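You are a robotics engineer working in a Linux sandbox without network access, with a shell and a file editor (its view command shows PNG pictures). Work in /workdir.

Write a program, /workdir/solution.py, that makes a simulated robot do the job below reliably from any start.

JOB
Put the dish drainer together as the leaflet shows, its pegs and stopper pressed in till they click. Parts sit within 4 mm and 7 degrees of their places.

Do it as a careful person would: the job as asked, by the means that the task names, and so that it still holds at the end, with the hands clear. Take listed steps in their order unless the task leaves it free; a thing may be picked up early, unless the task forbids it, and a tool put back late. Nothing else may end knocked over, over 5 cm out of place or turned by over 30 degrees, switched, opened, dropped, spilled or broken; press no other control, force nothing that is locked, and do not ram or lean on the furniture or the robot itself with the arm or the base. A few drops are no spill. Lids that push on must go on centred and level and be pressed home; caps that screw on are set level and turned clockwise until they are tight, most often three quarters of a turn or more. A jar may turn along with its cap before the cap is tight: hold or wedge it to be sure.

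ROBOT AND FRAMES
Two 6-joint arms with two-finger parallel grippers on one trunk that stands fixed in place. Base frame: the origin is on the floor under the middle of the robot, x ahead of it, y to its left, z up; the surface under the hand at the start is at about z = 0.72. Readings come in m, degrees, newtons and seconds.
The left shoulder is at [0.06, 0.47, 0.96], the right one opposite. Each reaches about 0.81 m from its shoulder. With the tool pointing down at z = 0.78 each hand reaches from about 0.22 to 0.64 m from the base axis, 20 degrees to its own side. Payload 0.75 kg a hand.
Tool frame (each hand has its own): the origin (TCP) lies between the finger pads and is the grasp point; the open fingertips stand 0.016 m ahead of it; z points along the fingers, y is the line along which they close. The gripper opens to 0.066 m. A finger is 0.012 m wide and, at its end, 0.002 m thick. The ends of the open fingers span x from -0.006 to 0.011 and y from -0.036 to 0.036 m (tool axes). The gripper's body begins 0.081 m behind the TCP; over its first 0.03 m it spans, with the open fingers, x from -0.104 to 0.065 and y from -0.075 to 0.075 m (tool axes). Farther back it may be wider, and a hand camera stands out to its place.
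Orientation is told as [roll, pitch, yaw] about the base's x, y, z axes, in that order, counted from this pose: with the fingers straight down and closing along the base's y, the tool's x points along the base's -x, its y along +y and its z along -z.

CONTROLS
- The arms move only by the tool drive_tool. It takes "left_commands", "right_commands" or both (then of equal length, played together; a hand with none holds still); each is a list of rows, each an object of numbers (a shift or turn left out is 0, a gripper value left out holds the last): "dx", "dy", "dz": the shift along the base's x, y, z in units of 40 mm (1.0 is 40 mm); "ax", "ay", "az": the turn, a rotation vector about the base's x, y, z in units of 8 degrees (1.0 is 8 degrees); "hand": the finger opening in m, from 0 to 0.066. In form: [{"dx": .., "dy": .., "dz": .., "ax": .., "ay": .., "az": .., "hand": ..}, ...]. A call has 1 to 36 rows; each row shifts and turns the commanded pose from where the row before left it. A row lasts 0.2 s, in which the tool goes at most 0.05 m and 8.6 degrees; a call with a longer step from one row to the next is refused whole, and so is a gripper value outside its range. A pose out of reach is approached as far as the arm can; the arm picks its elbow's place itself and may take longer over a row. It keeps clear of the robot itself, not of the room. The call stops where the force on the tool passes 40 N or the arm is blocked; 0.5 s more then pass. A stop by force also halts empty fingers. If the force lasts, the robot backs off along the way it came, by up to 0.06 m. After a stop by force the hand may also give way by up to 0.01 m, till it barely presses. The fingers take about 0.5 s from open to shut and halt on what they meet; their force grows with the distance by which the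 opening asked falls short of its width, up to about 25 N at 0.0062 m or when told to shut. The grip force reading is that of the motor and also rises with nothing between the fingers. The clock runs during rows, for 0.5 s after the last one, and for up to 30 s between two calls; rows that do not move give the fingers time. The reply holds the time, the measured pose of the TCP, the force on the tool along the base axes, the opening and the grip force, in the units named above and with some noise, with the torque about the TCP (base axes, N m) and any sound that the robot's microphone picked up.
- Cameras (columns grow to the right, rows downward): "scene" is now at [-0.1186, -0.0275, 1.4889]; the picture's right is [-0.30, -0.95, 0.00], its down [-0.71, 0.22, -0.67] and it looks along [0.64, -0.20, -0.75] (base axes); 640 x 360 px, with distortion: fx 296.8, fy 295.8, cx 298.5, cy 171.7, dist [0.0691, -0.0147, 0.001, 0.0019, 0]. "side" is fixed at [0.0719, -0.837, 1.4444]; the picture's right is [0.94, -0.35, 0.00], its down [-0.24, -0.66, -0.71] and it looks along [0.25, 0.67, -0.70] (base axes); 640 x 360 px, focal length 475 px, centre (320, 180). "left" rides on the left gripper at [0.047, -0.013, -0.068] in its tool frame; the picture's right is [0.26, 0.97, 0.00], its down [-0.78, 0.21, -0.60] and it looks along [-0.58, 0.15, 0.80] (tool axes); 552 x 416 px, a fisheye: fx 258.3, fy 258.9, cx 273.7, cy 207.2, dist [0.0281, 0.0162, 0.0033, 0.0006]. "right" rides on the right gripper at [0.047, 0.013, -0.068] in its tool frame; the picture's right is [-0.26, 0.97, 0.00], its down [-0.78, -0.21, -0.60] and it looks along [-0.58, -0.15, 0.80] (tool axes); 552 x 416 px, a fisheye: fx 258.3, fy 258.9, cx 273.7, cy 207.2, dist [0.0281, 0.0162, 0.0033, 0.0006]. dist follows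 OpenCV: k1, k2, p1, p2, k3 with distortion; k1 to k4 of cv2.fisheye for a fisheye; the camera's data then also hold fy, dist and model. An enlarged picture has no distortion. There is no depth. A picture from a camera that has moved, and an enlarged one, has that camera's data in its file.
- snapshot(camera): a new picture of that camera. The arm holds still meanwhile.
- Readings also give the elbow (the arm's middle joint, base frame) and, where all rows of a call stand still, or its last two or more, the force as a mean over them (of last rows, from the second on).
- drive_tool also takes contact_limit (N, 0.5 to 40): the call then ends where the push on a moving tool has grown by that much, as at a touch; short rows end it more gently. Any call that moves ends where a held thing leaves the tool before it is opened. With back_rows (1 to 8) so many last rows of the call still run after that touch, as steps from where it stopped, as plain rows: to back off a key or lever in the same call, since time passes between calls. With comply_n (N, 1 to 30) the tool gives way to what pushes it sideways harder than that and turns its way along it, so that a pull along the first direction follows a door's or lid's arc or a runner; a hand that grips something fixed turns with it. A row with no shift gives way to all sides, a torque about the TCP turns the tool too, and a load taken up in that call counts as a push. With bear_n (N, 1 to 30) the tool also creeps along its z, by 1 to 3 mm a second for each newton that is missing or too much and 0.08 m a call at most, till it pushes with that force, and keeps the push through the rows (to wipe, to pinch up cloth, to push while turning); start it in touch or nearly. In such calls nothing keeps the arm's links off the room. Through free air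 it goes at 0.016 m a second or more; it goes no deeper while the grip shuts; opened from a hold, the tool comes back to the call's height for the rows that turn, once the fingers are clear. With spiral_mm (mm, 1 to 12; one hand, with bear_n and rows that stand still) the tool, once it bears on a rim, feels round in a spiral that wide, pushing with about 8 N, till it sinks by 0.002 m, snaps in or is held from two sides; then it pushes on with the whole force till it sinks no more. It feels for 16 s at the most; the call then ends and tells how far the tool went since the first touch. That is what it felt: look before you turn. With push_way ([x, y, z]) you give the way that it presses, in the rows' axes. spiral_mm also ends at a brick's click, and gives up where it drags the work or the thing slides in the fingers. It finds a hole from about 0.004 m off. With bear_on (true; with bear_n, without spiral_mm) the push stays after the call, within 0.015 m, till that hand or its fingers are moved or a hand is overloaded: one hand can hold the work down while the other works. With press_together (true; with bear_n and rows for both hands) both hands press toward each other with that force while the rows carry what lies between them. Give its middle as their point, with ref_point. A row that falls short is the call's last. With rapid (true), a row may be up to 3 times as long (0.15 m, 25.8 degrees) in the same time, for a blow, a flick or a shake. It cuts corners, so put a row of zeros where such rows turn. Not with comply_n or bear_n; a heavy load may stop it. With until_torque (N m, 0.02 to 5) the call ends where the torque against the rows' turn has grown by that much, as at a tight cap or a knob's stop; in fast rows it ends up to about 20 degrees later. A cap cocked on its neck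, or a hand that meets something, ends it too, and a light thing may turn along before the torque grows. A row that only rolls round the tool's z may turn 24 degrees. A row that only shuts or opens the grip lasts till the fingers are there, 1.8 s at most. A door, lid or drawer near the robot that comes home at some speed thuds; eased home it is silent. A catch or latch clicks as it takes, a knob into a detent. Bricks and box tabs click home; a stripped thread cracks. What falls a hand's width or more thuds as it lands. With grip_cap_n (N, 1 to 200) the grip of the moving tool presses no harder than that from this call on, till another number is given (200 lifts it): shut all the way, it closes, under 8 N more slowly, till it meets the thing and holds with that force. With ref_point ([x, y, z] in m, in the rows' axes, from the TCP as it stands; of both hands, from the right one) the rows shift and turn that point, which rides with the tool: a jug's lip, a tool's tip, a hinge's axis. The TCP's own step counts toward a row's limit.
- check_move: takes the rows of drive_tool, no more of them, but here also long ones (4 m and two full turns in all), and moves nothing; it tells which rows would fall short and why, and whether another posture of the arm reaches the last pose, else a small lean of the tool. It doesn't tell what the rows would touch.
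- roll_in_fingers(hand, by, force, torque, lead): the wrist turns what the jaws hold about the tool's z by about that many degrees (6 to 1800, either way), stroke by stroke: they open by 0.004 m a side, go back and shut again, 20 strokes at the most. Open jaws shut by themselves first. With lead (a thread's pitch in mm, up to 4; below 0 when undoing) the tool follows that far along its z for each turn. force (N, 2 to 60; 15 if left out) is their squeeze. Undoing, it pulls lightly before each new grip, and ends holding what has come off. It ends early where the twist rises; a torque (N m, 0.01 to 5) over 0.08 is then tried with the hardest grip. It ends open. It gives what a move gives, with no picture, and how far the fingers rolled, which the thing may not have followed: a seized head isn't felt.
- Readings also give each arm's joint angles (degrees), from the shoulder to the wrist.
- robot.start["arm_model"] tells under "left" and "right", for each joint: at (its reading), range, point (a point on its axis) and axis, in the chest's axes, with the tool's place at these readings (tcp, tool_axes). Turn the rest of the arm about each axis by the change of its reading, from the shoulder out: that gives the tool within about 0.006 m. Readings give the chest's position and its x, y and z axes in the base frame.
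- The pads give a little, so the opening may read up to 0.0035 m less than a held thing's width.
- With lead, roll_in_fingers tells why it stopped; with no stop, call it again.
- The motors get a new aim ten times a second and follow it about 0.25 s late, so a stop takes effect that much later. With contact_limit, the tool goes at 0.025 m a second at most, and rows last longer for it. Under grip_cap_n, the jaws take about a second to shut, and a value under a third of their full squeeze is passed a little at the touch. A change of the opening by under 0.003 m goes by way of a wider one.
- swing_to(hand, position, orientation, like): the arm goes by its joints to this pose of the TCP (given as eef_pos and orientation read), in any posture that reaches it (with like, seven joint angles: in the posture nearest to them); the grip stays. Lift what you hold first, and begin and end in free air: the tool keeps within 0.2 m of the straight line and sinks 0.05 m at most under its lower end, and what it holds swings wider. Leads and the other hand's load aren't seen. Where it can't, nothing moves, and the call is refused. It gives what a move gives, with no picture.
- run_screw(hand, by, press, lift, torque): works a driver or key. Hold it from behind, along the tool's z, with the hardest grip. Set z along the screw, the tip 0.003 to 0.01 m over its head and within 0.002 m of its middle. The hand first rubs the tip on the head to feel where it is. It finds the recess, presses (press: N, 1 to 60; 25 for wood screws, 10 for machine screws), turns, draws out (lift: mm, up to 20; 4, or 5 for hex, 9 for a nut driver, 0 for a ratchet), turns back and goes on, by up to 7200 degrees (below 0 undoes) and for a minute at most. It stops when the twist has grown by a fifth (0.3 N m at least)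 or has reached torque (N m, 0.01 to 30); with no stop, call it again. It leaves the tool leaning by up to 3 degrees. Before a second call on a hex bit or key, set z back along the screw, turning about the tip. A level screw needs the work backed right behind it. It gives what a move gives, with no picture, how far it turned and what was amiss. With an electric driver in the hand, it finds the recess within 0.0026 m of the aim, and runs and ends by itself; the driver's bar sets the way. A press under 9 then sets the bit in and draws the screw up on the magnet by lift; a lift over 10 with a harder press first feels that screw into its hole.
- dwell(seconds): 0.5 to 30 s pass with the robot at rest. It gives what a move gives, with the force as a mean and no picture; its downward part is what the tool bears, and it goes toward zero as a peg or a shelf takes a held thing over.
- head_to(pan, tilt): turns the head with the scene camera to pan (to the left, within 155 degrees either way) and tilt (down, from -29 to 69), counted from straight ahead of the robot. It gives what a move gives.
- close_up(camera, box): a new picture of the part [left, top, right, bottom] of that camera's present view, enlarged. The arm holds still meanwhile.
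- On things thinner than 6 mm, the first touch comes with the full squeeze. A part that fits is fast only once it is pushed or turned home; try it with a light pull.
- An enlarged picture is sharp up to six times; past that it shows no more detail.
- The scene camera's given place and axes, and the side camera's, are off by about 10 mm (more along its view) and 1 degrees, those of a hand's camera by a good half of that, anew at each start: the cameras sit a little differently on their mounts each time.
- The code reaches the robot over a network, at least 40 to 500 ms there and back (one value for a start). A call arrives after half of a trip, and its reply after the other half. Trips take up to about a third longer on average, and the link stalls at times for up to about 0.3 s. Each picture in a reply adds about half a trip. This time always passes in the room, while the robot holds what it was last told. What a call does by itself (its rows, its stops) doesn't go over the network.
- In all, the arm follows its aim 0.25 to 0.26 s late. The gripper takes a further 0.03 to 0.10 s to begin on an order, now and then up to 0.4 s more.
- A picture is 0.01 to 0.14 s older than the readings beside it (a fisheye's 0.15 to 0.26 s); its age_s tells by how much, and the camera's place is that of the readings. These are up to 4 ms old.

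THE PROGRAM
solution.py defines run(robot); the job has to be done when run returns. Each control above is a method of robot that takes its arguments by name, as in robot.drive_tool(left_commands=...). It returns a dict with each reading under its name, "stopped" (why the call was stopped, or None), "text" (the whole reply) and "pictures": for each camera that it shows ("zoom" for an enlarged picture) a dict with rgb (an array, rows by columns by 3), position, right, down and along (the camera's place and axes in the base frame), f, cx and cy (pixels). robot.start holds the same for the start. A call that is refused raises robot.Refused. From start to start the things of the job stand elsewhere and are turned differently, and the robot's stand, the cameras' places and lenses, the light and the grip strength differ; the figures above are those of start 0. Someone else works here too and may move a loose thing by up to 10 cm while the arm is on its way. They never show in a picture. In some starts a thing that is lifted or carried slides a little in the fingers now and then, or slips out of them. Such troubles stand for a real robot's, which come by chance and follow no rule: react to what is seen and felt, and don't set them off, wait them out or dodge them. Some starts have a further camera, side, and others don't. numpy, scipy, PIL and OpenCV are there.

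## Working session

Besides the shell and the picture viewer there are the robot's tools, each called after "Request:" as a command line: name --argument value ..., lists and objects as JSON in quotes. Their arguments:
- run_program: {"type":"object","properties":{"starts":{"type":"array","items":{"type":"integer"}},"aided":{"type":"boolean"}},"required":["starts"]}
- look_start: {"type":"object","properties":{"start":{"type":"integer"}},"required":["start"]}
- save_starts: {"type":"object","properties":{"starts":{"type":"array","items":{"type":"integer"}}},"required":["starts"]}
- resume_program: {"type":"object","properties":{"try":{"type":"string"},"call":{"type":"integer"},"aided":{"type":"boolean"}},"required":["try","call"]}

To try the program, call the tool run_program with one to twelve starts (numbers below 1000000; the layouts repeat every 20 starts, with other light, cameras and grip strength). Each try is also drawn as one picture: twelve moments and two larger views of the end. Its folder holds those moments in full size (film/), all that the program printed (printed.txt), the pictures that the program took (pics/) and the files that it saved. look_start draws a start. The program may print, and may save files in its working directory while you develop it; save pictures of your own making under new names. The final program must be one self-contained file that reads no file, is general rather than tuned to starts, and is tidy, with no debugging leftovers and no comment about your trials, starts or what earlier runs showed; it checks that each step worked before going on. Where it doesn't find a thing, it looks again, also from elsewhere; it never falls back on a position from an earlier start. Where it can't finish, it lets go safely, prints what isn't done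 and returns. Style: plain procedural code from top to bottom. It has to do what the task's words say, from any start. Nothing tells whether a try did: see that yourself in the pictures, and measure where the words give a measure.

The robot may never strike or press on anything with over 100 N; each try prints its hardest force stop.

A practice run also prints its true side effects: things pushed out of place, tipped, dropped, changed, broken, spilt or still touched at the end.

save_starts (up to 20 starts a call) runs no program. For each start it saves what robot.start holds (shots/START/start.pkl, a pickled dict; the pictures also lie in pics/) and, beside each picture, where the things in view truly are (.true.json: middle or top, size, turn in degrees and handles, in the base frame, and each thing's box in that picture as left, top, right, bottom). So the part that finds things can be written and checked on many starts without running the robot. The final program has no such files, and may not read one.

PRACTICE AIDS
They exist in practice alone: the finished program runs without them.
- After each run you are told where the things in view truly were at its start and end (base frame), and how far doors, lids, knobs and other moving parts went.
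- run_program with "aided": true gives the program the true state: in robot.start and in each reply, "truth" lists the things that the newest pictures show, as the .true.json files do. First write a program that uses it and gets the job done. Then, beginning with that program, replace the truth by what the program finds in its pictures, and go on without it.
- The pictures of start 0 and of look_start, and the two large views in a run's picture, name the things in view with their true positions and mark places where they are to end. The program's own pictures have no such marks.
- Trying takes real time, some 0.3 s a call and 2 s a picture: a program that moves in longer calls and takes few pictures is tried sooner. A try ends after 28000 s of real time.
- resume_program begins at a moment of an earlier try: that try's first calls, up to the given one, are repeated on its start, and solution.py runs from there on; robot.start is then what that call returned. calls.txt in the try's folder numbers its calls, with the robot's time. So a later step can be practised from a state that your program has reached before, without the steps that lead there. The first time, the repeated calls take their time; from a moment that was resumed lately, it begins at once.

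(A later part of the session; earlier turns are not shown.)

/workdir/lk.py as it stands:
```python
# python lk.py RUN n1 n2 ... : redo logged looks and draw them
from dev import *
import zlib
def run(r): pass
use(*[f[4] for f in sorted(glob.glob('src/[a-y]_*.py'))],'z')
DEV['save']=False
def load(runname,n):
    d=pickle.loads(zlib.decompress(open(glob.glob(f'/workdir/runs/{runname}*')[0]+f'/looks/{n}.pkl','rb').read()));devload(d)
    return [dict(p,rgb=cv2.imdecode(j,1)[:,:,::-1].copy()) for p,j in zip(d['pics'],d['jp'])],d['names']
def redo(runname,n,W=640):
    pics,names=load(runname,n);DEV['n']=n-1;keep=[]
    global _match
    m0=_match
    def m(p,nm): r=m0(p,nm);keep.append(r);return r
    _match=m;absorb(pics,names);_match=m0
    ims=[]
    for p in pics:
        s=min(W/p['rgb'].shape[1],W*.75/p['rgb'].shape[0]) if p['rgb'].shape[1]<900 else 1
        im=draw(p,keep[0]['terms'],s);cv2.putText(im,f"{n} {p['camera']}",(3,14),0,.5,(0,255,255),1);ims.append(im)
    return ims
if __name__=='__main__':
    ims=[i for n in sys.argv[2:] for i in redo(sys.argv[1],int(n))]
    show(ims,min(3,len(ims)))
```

View /workdir/start0/pics/000_scene.png

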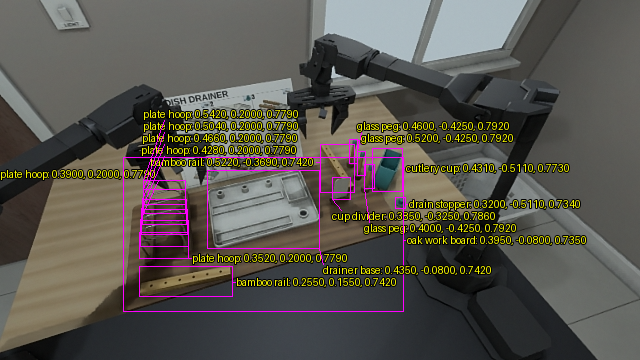

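```bash
cd /workdir && ls runs/ | tr '\n' ' '; ls runs/015*/; head -c 9000 runs/015*/printed.txt
```

```text
002_start3 003_start3 004_start0 005_start12 006_start0 006_start1 006_start3 007_start21 007_start22 007_start23 007_start27 007_start30 007_start32 008_start41 009_start20 009_start24 009_start25 009_start26 009_start28 009_start29 009_start31 010_start33 010_start34 010_start35 010_start36 010_start37 010_start38 010_start39 011_start42 012_start42 013_start42 014_start42 015_start1 016_start102 016_start103 016_start107 016_start108 016_start109 016_start110 016_start112 016_start114 016_start116 016_start119 calls.txt
film
film.png
log.pkl
looks
pics
printed.txt
solution.py
[15 6s] L1 s:tray=346/350 odd 1.5   1.9s
[17 18s] L2 l:leftfinger1=117/123 l:leftfinger-1=120/123 odd 2.0 l0.0mm/0.00  0.1s
[17 18s] L3 l:tray=344/350 odd 1.6 l6.9mm/3.88  0.1s
[19 21s] L4 l:leftfinger1=115/123 l:leftfinger-1=120/123 odd 0.8 l0.1mm/0.09  0.2s
[19 21s] L5 l:tray=348/350 odd 0.7 l1.9mm/0.55  0.1s
[21 26s] L6 l:leftfinger1=121/123 l:leftfinger-1=95/123 odd 0.6 l0.5mm/0.05  0.2s
[21 26s] L7 l:tray=344/350 odd 1.0 l0.8mm/0.73  0.1s
[24 38s] L8 r:rightfinger1=107/122 r:rightfinger-1=115/123 odd 2.2 r0.0mm/0.00  0.3s
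[24 38s] L9 r:tray=327/350 odd 1.4 r6.6mm/3.73  0.2s
[26 42s] L10 r:rightfinger1=118/123 r:rightfinger-1=122/123 odd 0.6 r0.1mm/0.03  0.2s
[26 42s] L11 r:tray=342/350 odd 1.1 r2.5mm/0.88  0.1s
[28 47s] L12 r:rightfinger1=105/123 r:rightfinger-1=118/123 odd 0.9 r0.4mm/0.18  0.1s
[28 47s] L13 r:tray=318/350 odd 1.1 r1.6mm/0.79  0.1s
[29 53s] ===== stopper 1 right 0.41 [0.   0.   0.02] [-0.21  0.   -0.98]
[32 58s] L14 r:stopper1=90/96 s:stopper1=92/101 odd 1.0 r1.4mm/0.33  0.3s
[34 61s] L15 r:stopper1=100/100 odd 1.0 r0.9mm/0.07  0.2s
[36 65s] L16 r:stopper1=81/83 odd 0.3 r0.2mm/0.06  0.2s
[36 65s] grasp miss [-0.31 -1.09 -0.99] [0.05 0.22 0.05]
[37 66s] closed 0.0141 0.0148 27.8
[43 81s] L17 r:tray=45/49 r:stopper1=52/56 s:tray=265/350 s:stopper1=53/67 l:tray=100/158 l:stopper1=75/92 odd 1.6 l1.9mm/0.31 r1.0mm/0.47  1.9s
[43 81s] offset [ 0.95  1.31 16.96] tilt [0.39 0.3 ]
[47 86s] L18 r:tray=21/44 r:stopper1=51/56 s:tray=230/350 s:stopper1=35/65 l:tray=92/152 l:stopper1=82/90 odd 2.0 l0.4mm/0.11 r0.9mm/0.17  2.4s
[47 86s] offset [ 1.92 -1.05  6.33] tilt [0.11 0.22]
[48 93s] peck [ 0.33  0.26 -1.76] tilt [-0.07 -0.05] head pan, tilt: [-3.1, 52.1]
[49 97s] peck [ 0.22 -0.02 -2.08] tilt [-0.05 -0.11] head pan, tilt: [-3.1, 52.1]
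[50 101s] peck [-1.   -0.57 -5.05] tilt [0.21 0.17] head pan, tilt: [-3.1, 52.1]
[53 101s] L19 r:tray=15/15 r:stopper1=54/57 s:tray=228/302 s:stopper1=51/64 l:tray=79/140 l:stopper1=40/58 odd 1.4 l0.2mm/0.10 r0.6mm/0.05  2.0s
[53 101s] offset [-0.49  0.04 -4.41] tilt [-0.11  0.16]
[54 105s] down [-0.    0.41  1.94] head pan, tilt: [-3.1, 52.1]
[55 107s] push 6 ['right_contact_force: [-0.6, 0.3, 14.3]', 'heard: snap'] [-0.63  0.51  1.09 -0.26 -0.55  0.31]
[56 108s] after [-0.58  0.44  0.36]
[57 110s] push 12 ['right_contact_force: [-4.2, 1.3, 19.2]'] [-0.44  0.4   0.93 -0.5  -0.98  1.04]
[58 111s] after [-0.16  0.2   0.14]
[59 114s] push 20 ['right_contact_force: [-8.9, 1.2, 21.5]'] [-0.36  0.43  0.29 -1.17 -2.06  1.83]
[60 115s] after [ 0.44 -0.16 -0.33]
[63 115s] L20 r:tray=14/14 r:stopper1=55/58 s:tray=192/310 s:stopper1=59/59 l:tray=80/136 l:stopper1=51/58 odd 2.7 l0.4mm/0.13 r0.2mm/0.16  1.5s
[63 115s] offset [ 0.11 -0.45 -6.11] tilt [-0.71  1.27]
[68 121s] L21 r:tray=117/160 r:stopper1=87/100 s:tray=214/350 s:stopper1=93/102 l:tray=87/160 l:stopper1=107/110 odd 2.6 l0.2mm/0.11 r0.9mm/0.15  1.6s
[68 121s] END stopper 1 [ 0.1  -0.18  0.96] tilt [-0.18  1.  ]
[68 121s] [array([ -69., -117.,   21.])]
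[68 121s] ===== rail 1 left 1.33 [ 0.   -0.01  0.01] [ 0.    0.34 -0.94]
[72 134s] L22 l:rail1=173/248 s:rail1=238/264 odd 0.9 l1.3mm/0.31  0.3s
[74 137s] L23 l:rail1=197/238 odd 0.4 l0.2mm/0.09  0.2s
[76 140s] L24 l:rail1=160/225 odd 0.2 l0.1mm/0.04  0.2s
[76 140s] grasp miss [-0.69  0.59 -2.03] [-0.21 -0.04 -0.07]
[78 144s] L25 l:rail1=167/224 odd 0.3 l0.1mm/0.03  0.3s
[78 144s] grasp miss [-0.54  0.64 -0.96] [-0.13 -0.14 -0.02]
[79 146s] closed 0.0238 0.024 27.6
[86 167s] L26 l:tray=145/308 l:rail1=197/242 s:tray=232/350 s:rail1=259/261 r:tray=257/350 r:rail1=295/350 odd 1.7 l0.7mm/0.26 r0.4mm/0.33  3.0s
[86 167s] offset [-0.64  0.82 12.65  0.26  0.82 13.07] tilt [-0.35 -0.11]
[90 173s] L27 l:tray=151/290 l:rail1=207/243 s:tray=237/350 s:rail1=251/261 r:tray=255/350 r:rail1=287/350 odd 1.9 l0.2mm/0.13 r0.5mm/0.10  2.6s
[90 173s] offset [-0.    1.51  2.31 -0.55  1.51  2.7 ] tilt [-0.02 -0.1 ]
[91 180s] peck [ 1.07 -1.05 -4.56  0.82 -1.05 -4.75] tilt [-0.1   0.05] head pan, tilt: [-3.1, 52.1]
[94 180s] L28 l:tray=129/263 l:rail1=152/179 s:tray=251/350 s:rail1=149/166 r:tray=228/350 r:rail1=293/334 odd 2.8 l0.2mm/0.07 r0.2mm/0.04  2.7s
[94 180s] offset [ 0.03  0.18 -7.41  0.55  0.13 -2.66] tilt [-0.07 -1.24]
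[95 185s] down [ 1.09 -1.42  2.38  1.11 -1.42  1.18] head pan, tilt: [-3.1, 52.1]
[96 188s] push 3 ['left_contact_force: [5.8, -5.4, 10.9]'] [ 1.03 -1.17  2.57 -0.24 -0.32 -0.1 ]
[97 189s] after [ 0.3  -0.53  2.46  1.26 -0.53  1.86]
[100 189s] L29 l:tray=141/274 l:rail1=182/203 s:tray=254/350 s:rail1=142/145 r:tray=252/350 r:rail1=299/334 odd 1.5 l0.3mm/0.09 r0.2mm/0.03  2.8s
[100 189s] offset [-0.31  0.22 -7.45  0.37  0.22 -7.34] tilt [ 0.55 -0.03]
[105 196s] L30 l:tray=205/350 l:rail1=265/280 s:tray=264/350 s:rail1=223/238 r:tray=250/350 r:rail1=315/345 odd 1.1 l0.5mm/0.07 r0.1mm/0.02  2.9s
[105 196s] END rail 1 [ 0.02 -0.09  1.56  0.01 -0.09  1.35] tilt [0.84 0.06]
[105 196s] [array([23., 39., 17.])]
[105 196s] ===== rail 2 left 1.46 [0.   0.01 0.01] [ 0.   -0.5  -0.87]
[108 208s] L31 l:rail2=196/293 s:rail2=253/270 odd 1.4 l3.0mm/0.55  0.5s
[110 210s] L32 l:rail2=170/268 odd 0.6 l0.5mm/0.07  0.2s
[112 214s] L33 l:rail2=173/240 odd 0.5 l0.4mm/0.06  0.2s
[112 214s] grasp miss [-2.89  2.05 -2.06] [-0.3  -0.18 -0.11]
[114 218s] L34 l:rail2=176/246 odd 0.7 l0.3mm/0.04  0.2s
[114 218s] grasp miss [-1.95  1.45 -2.29] [-0.19 -0.13  0.09]
[116 222s] L35 l:rail2=176/245 odd 1.1 l0.5mm/0.10  0.2s
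[116 222s] grasp miss [-1.56  0.34 -1.05] [-0.11 -0.01 -0.07]
[117 223s] closed 0.0238 0.024 28.5
[123 235s] L36 l:tray=157/180 l:rail2=225/258 s:tray=308/350 s:rail2=231/235 r:tray=134/229 r:rail2=178/297 odd 3.5 l0.8mm/0.30 r2.6mm/0.31  2.9s
[123 235s] offset [-0.97 -0.32 15.93 -1.65 -0.25 10.52] tilt [-0.66 -1.41]
[127 242s] L37 l:tray=135/154 l:rail2=240/256 s:tray=257/346 s:rail2=226/238 r:tray=140/231 r:rail2=241/297 odd 2.5 l0.3mm/0.31 r0.6mm/0.16  2.7s
[127 242s] offset [-2.18  0.86  4.95 -1.68  0.87  4.1 ] tilt [ 0.29 -0.22]
[128 249s] peck [-0.04 -0.13 -5.21  0.57 -0.13 -4.9 ] tilt [-0.07  0.08] head pan, tilt: [-3.1, 52.1]
[131 249s] L38 l:tray=125/144 l:rail2=189/207 s:tray=244/329 s:rail2=127/141 r:tray=147/229 r:rail2=136/171 odd 1.3 l0.1mm/0.04 r0.2mm/0.04  2.9s
[131 249s] offset [-0.56 -0.5  -4.42 -0.06 -0.5  -3.96] tilt [-0.23  0.12]
[132 254s] down [ 0.71  0.37 -0.42  1.27  0.37 -0.2 ] head pan, tilt: [-3.1, 52.1]
[133 256s] push 3 ['left_contact_force: [0.2, -2.1, 7.1]'] [ 0.48  0.65  0.72  0.13 -0.3   0.  ]
[134 257s] after [ 0.01  0.93  0.09  0.58  0.93 -0.62]
[137 257s] L39 l:tray=114/145 l:rail2=199/207 s:tray=246/330 s:rail2=130/138 r:tray=155/234 r:rail2=155/167 odd 1.0 l0.2mm/0.02 r0.1mm/0.06  2.9s
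[137 257s] offset [-0.37  0.33 -9.3   0.03  0.33 -8.8 ] tilt [-0.44  0.13]
[142 265s] L40 l:tray=186/335 l:rail2=218/235 s:tray=268/350 s:rail2=188/193 r:tray=189/261 r:rail2=215/231 odd 1.9 l0.8mm/0.07 r0.2mm/0.03  3.0s
[142 265s] END rail 2 [-0.17  0.22  0.28 -0.04  0.22  0.59] tilt [-0.81  0.08]
[142 265s] [array([-78.,  40.,  17.])]
[142 265s] ===== hoop 3 left 0.54 [0.  0.  0.1] [ 0.17 -0.34 -0.93]
[145 273s] L41 l:hoop3=197/207 s:hoop3=179/226 odd 1.5 l3.1mm/0.40  0.4s
[147 276s] L42 l:hoop3=192/210 odd 0.8 l0.7mm/0.07  0.2s
[149 280s] L43 l:hoop3=174/188 odd 0.5 l0.5mm/0.11  0.2s
[149 280s] grasp miss [-1.4  -0.57 -1.21] [-0.19 -0.37  0.29]
[150 282s] closed 0.0037 0.005 28.2
[157 304s] L44 l:tray=273/349 l:rail1=230/233 l:rail2=253/256 l:hoop3=124/141 s:tray=272/350 s:rail1=196/216 s:rail2=236/245 s:hoop3=94/105 r:tray=145/340 r:rail1=180/180 r:rail2=223/227 r:hoop3=149/203 odd 4.2 l3.1mm/0.48 r4.3mm/0.82  6.3s
[157 304s] offset [-0.45  1.99 14.32 -0.44  3.1  13.8 ] tilt [-0.31 -1.57]
[161 314s] L45 l:tray=251/307 l:rail1=201/202 l:rail2=238/242 l:hoop3=123/140 s:tray=277/350 s:rail1=159/177 s:rail2=212/222 s:hoop3=87/105 r:tray=152/334 r:rail1=148/148 r:rail2=213/218 r:hoop3=189/240 odd 2.9 l0.4mm/0.10 r0.3mm/0.07  6.8s
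[161 314s] offset [-1.01  1.03 -0.86 -1.01  1.18 -0.57] tilt [0.17 0.77]
[162 325s] peck [-1.3   0.94 -6.51 -1.3   1.13 -6.3 ] tilt [ 0.12 -0.  ] head pan, tilt: [-3.1, 52.1]
[165 325s] L46 l:tray=250/305 l:rail1=187/192 l:rail2=235/241 l:hoop3=104/130 s:tray=280/350 s:rail1=154/172 s:rail2=212/217 s:hoop3=80/102 r:tray=155/333 r:rail1=142/145 r:rail2=198/202 r:hoop3=179/229 odd 2.2 l0.4mm/0.10 r0.2mm/0.05  4.6s
[165 325s] offset [-0.91  0.16 -6.15 -0.91  0.42 -5.85] tilt [0.17 0.48]
[166 332s] down [-0.37 -0.62 -1.63 -0.37 -0.42 -1.63] head pan, tilt: [-3.1, 52.1]
[167 335s] push 3 ['left_contact_force: [-9.5, 11.4, 1.4]'] [-1.54  3.34 -6.3   0.81  0.42 -0.27]
[168 336s] after [-2.3   4.68 -7.79 -2.3   5.14 -7.05]
[171 336s] L47 l:tray=223/293 l:rail1=111/137 l:rail2=219/227 l:hoop3=91/105 s:tray=266/350 s:rail1=98/103 s:rail2=205/212 s:hoop3=63/83 r:tray=147/319 r:rail1=131/133 r:rail2=206/210 r:hoop3=143/193 odd 3.6 l0.2mm/0.08 r0.3mm/0.03  4.8s
[171 336s] offset [ -0.77  -0.12 -23.76  -0.77  -0.02 -24.36] tilt [-0.34  2.15]
[176 345s] L48 l:tray=221/3
```

```bash
cd /workdir && tail -c +9000 runs/015*/printed.txt | grep -v ' L[0-9]' | cut -c1-170; cat t.py | head -60; cat fd.py | head -50
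```

```text
350 l:rail1=162/168 l:rail2=185/213 l:hoop3=155/204 s:tray=286/350 s:rail1=159/182 s:rail2=227/239 s:hoop3=92/118 r:tray=171/350 r:rail1=191/193 r:rail2=213/218 r:hoop3=1
[176 345s] END hoop 3 [-0.34 -0.7  -6.44 -0.33 -0.5  -7.5 ] tilt [-0.6   2.51]
[176 345s] [array([-28., -44.,  54.])]
[176 345s] ===== hoop 5 left 0.29 [0.  0.  0.1] [ 0.17 -0.17 -0.97]
[183 363s] grasp miss [-0.11 -1.52 -0.93] [ 0.18 -0.    0.18]
[184 365s] closed 0.0034 0.005 28.5
[190 379s] offset [-0.81 -0.4  13.34 -0.8   1.16 13.31] tilt [-0.04 -1.47]
[194 391s] offset [-0.61 -1.38  3.89 -0.61 -1.17  3.91] tilt [0.01 0.21]
[195 400s] peck [-1.05 -0.54 -4.   -1.05 -0.17 -4.17] tilt [-0.09  0.35] head pan, tilt: [-3.1, 52.1]
[198 400s] offset [-0.39 -0.91 -3.73 -0.39 -0.32 -4.2 ] tilt [-0.27  0.34]
[199 409s] down [-1.78  1.91 -4.14 -1.78  1.94 -3.76] head pan, tilt: [-3.1, 52.1]
[200 412s] push 3 ['left_contact_force: [0.4, -0.3, 2.0]'] [-1.47  1.77 -4.14  0.22  0.3  -0.01]
[201 413s] after [-2.3   2.54 -5.78 -2.3   2.53 -5.15]
[204 413s] offset [ -0.84   0.27 -22.16  -0.84   0.02 -22.26] tilt [-0.06  1.28]
[209 425s] END hoop 5 [-0.36 -0.54 -6.78 -0.36 -0.56 -7.14] tilt [-0.21  2.04]
[209 425s] [array([-28., -10.,  54.])]
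[209 425s] ===== peg 1 right 2.35 [0.   0.   0.11] [-0.66  0.38 -0.64]
[217 448s] grasp miss [ 1.1  -1.29  0.49] [0.23 0.13 0.02]
[218 450s] closed 0.013 0.013900000000000001 28.0
[224 467s] offset [ 0.61 -0.27 15.84] tilt [ 0.12 -0.1 ]
[228 471s] offset [-0.42 -1.45  3.37] tilt [-0.04 -0.02]
[229 479s] peck [-0.5   0.52 -4.85] tilt [ 0.11 -0.09] head pan, tilt: [-3.1, 52.1]
[232 479s] offset [-0.55  0.49 -4.55] tilt [-0.01 -0.33]
[233 485s] down [2.07 3.85 9.16] head pan, tilt: [-3.1, 52.1]
[234 487s] push 6 ['right_contact_force: [9.0, 8.6, 12.0]', 'heard: snap'] [-1.63 -0.11  2.13 -1.   -0.59  0.67]
[235 488s] after [-1.75 -2.96  1.9 ]
[236 490s] push 12 ['right_contact_force: [1.3, 3.1, 16.9]'] [-3.29 -3.15 -1.26 -2.59 -0.86  1.76]
[237 491s] after [-2.36 -8.55 -0.67]
[238 493s] push 20 ['right_contact_force: [-4.8, -1.3, 23.3]'] [-6.28 -7.89 -9.18 -5.28 -1.22  2.88]
[239 495s] after [ -4.52 -18.1   -9.19]
[242 495s] offset [  0.52   0.77 -30.1 ] tilt [-3.3 -2.4]
[247 507s] END peg 1 [-0.12  0.08 -9.89] tilt [-0.72 -0.25]
[247 507s] [array([78., 39., 67.])]
[247 507s] ===== peg 2 right 0.61 [0.   0.   0.11] [ 0.13  0.48 -0.87]
[254 523s] grasp miss [-0.35  0.25 -0.67] [ 0.01  2.87 -0.13]
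[256 527s] grasp miss [ 0.68 -0.28  0.96] [-0.03  0.51  0.01]
[257 528s] closed 0.0132 0.013900000000000001 28.0
[262 540s] offset [-5.59 -1.8  18.1 ] tilt [1.58 1.29]
[266 547s] offset [-0.5  -2.32  1.22] tilt [0.23 0.58]
[267 554s] peck [-0.74  0.26 -5.43] tilt [ 0.08 -0.02] head pan, tilt: [-3.1, 52.1]
[270 554s] offset [-0.24  0.22 -4.2 ] tilt [ 0.29 -0.03]
[271 565s] down [2.66 2.84 5.79] head pan, tilt: [-3.1, 52.1]
[272 567s] push 6 ['right_contact_force: [8.9, 7.8, 13.0]', 'heard: snap'] [-1.48 -1.55  1.03 -0.98 -0.06  0.29]
[273 568s] after [-1.38 -3.62  0.29]
[274 570s] push 12 ['right_contact_force: [0.8, 1.4, 16.1]'] [-4.79 -4.48 -1.03 -2.06  0.42  0.81]
[275 572s] after [-7.18 -9.32 -5.86]
[276 574s] push 20 ['right_contact_force: [-3.2, 0.3, 21.7]'] [-7.48 -6.39 -6.03 -3.27  0.66  0.79]
[277 575s] after [ -9.77 -13.3   -6.18]
[280 575s] offset [ -0.89  -0.91 -18.91] tilt [-4.18 -3.19]
[285 592s] END peg 2 [-0.29 -1.82  0.64] tilt [-0.77 -1.23]
[285 592s] [array([ 77., -44.,  67.])]
[285 592s] ===== cup 1 right 0.1 [0.   0.   0.08] [ 0.17  0.   -0.98]
[292 611s] grasp miss [-0.59 -0.58 -1.5 ] [ 0.09 -0.24 -0.1 ]
[293 613s] closed 0.0551 0.056 27.8
[298 620s] TROUBLE the cup 1 is not where it was
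[300 636s] [array([  35., -125.,   58.])]
[300 636s] ===== divider 1 right 0.55 [0.  0.  0.1] [ 0.    0.34 -0.94]
[307 648s] grasp miss [ 1.98  0.77 -0.68] [-0.09  0.37  0.05]
[309 651s] grasp miss [ 1.6   0.59 -1.16] [-0.15  0.16 -0.11]
[311 655s] grasp miss [ 1.56 -0.01 -0.3 ] [ 0.06 -0.07 -0.13]
[312 657s] closed 0.002 0.0027 27.9
[319 677s] offset [-0.02  0.21 16.5   0.04  0.21 16.22] tilt [ 0.32 -0.22]
[323 687s] offset [-0.69 -0.79  6.97 -0.39 -0.79  6.81] tilt [ 0.22 -0.07]
[324 697s] peck [ 0.19  0.48 -2.9   0.28  0.48 -3.02] tilt [ 0.18 -0.02] head pan, tilt: [-3.1, 52.1]
[325 701s] peck [-0.25  0.78 -4.86 -0.17  0.78 -4.92] tilt [0.29 0.05] head pan, tilt: [-3.1, 52.1]
[328 701s] offset [ 0.15 -0.32 -4.9   0.3  -0.33 -4.98] tilt [0.31 0.03]
[330 717s] down [ 8.7   0.47 23.37  8.77  0.48 22.23] head pan, tilt: [-3.1, 52.1]
[331 719s] push 3 ['right_contact_force: [-7.1, -6.9, 10.4]'] [ 3.84 -6.02  6.04 -0.6  -0.98 -0.02]
[332 720s] after [ 5.16 -8.21  4.58  5.17 -8.21  5.17]
[335 720s] TROUBLE the divider 1 is not where it was
[337 749s] []
[339 763s] cpu 244
from lk import *
import lk
views=[]
for n in (80,81,82,83):
    pics,names=load('015',n)
    for p in pics:
        c,b=world();T=place('cup 1');views.append((p,c[p['camera']],T,[v for k,v in b.items() if k!='cup 1']))
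for i in (102,107,108,109,114,112,116):
    pics,_=load(f'016_start{i}','s1');devload(pickle.load(open(f'worlds/{i%20}.pkl','rb')));c,b=world();T=place('cup 1');p=pics[0]
    uv=project(p,apply(inv(c['scene']),corners('cup 1',.02)));lo=uv.min(0).astype(int);hi=uv.max(0).astype(int)
    p=dict(p,rgb=p['rgb'][lo[1]:hi[1],lo[0]:hi[0]].copy(),cx=p['cx']-lo[0],cy=p['cy']-lo[1])
    views.append((p,c['scene'],T,[v for k,v in b.items() if k!='cup 1']))
def mk(L,W,dL,R,cb,ct,H,wall,zm):
    hull=np.vstack([rounded(L-dL-2*cb,W-dL-2*cb,R-cb,0),rounded(L-dL,W-dL,R,cb),rounded(L,W,R,H-ct),rounded(L-2*ct,W-2*ct,R-ct,H)])*MM
    return dict(SHAPES['cup'],blur=.1*MM,edges=np.vstack([outline(hull,TEAL),marks(rounded(L-2*wall,W-2*wall,R-wall,H-zm)*MM,LIGHT,False)]),planes=[np.unique(ConvexHull(hull).equations.round(6),axis=0)])
def ev(par,upd=False):
    s=mk(*par);tot=[]
    for j,(p,c,T,o) in enumerate(views):
        r=fit([p],lambda x:([c],[(s,nudged(T,x))]+o),part_spread('cup',T,4,2),[0],upd)
        t=r['terms'][0];tot.append((np.exp(-(t['miss']/t['noise']/1.3)**2)*(t['strength']>.25)).mean())
        if upd: views[j]=(p,c,nudged(T,r['x']),o)
    return np.array(tot)
par=np.array([100,56,0,7,.3,.7,95,2.7,0.]);print(ev(par,True));best=ev(par).mean()
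st=np.array([0,.5,.6,1,.8,.4,.7,.3,0])
for it in range(4):
    for k in np.flatnonzero(st):
        for sg in (1,-1):
            q=par.copy();q[k]+=sg*st[k]
            if q[4]<=0 or q[5]<=0: continue
            v=ev(q).mean()
            if v>best: best,par=v,q;break
    print(par,best,ev(par,True),flush=True);best=ev(par).mean();st*=.75
# python fd.py runs... : offline detection on first survey; world state saved to worlds/
from lk import *
import contextlib,io
KIND={'bamboo rail':'rail','plate hoop':'hoop','glass peg':'peg','cup divider':'divider','cutlery cup':'cup','drain stopper':'stopper'}
def overlay(pic,names=None,crop=True):
    cams,b=world();im=np.ascontiguousarray(pic['rgb'][:,:,::-1]).copy();th=list(b.values());uvs=[]
    for k,n in enumerate(b):
        if n in PARTS or n=='tray':
            r=visible_samples(pic,cams[pic['camera']],th,k,150);uv=project(pic,apply(inv(cams[pic['camera']])@th[k][1],r[:,:3]));uvs.append(uv)
            for u in uv: cv2.circle(im,tuple((u*4).round().astype(int).tolist()),4,(0,0,255),-1,cv2.LINE_AA,2)
    uv=np.vstack(uvs);lo=np.maximum(uv.min(0)-60,0).astype(int);hi=(uv.max(0)+60).astype(int)
    return im[lo[1]:hi[1],lo[0]:hi[0]] if crop else im
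_tp=tried_pose
def tried_pose(pic,kind,T):
    m,U=_tp(pic,kind,T);DEV['m'].setdefault(kind,[]).append(round(m*100)) if m else 0;return m,U
import lk;lk.tried_pose=tried_pose
def detect(r):
    DEV['m']={}
    pics,_=load(r,'s1');pic=pics[0];t0=time.time()
    PARTS.clear();PARTS.update({f'{k} {i+1}':dict(kind=k,known=False,seat=None) for k,n in KIT.items() for i in range(n)})
    with contextlib.redirect_stdout(io.StringIO()):
        ok=find_tray(pic);t1=time.time();find_parts(pic,table_spots())
    f=glob.glob(f'/workdir/runs/{r}*')[0]
    n=int(f.split('start')[1]);th=truthlib.things(n%20);s=''
    B=np.add([t['centre'] for t in th if t['name']=='cup divider'][0],[.05,.245,0]);B[2]=.73
    for n,p in PARTS.items():
        if not p['known']: s+=f' MISSING {n}';continue
        c=apply(place(n),SHAPES[p['kind']]['middle'])+B
        e=min((c-t['centre'] for t in th if KIND.get(t['name'])==p['kind']),key=np.linalg.norm)/MM
        if np.linalg.norm(e)>6 or p['kind']=='stopper': s+=f" {n}{e.round(0)} tilt {angle(place(n)[:3,2],EZ)/DEG:.0f}"
    print(r,ok,((VALUES['robot'][:3,3]+B)/MM).round(0),s,f'{t1-t0:.0f}+{time.time()-t1:.0f}s',flush=True)
    if os.environ.get('V'): print({k:v[:14] for k,v in DEV['m'].items() if k in os.environ['V']})
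    os.makedirs('worlds',exist_ok=True);pickle.dump(devstate(),open(f'worlds/{int(f.split("start")[1])%20}.pkl','wb'))
    return overlay(pic)
if __name__=='__main__':
    show([detect(r) for r in sys.argv[1:]],2)
```

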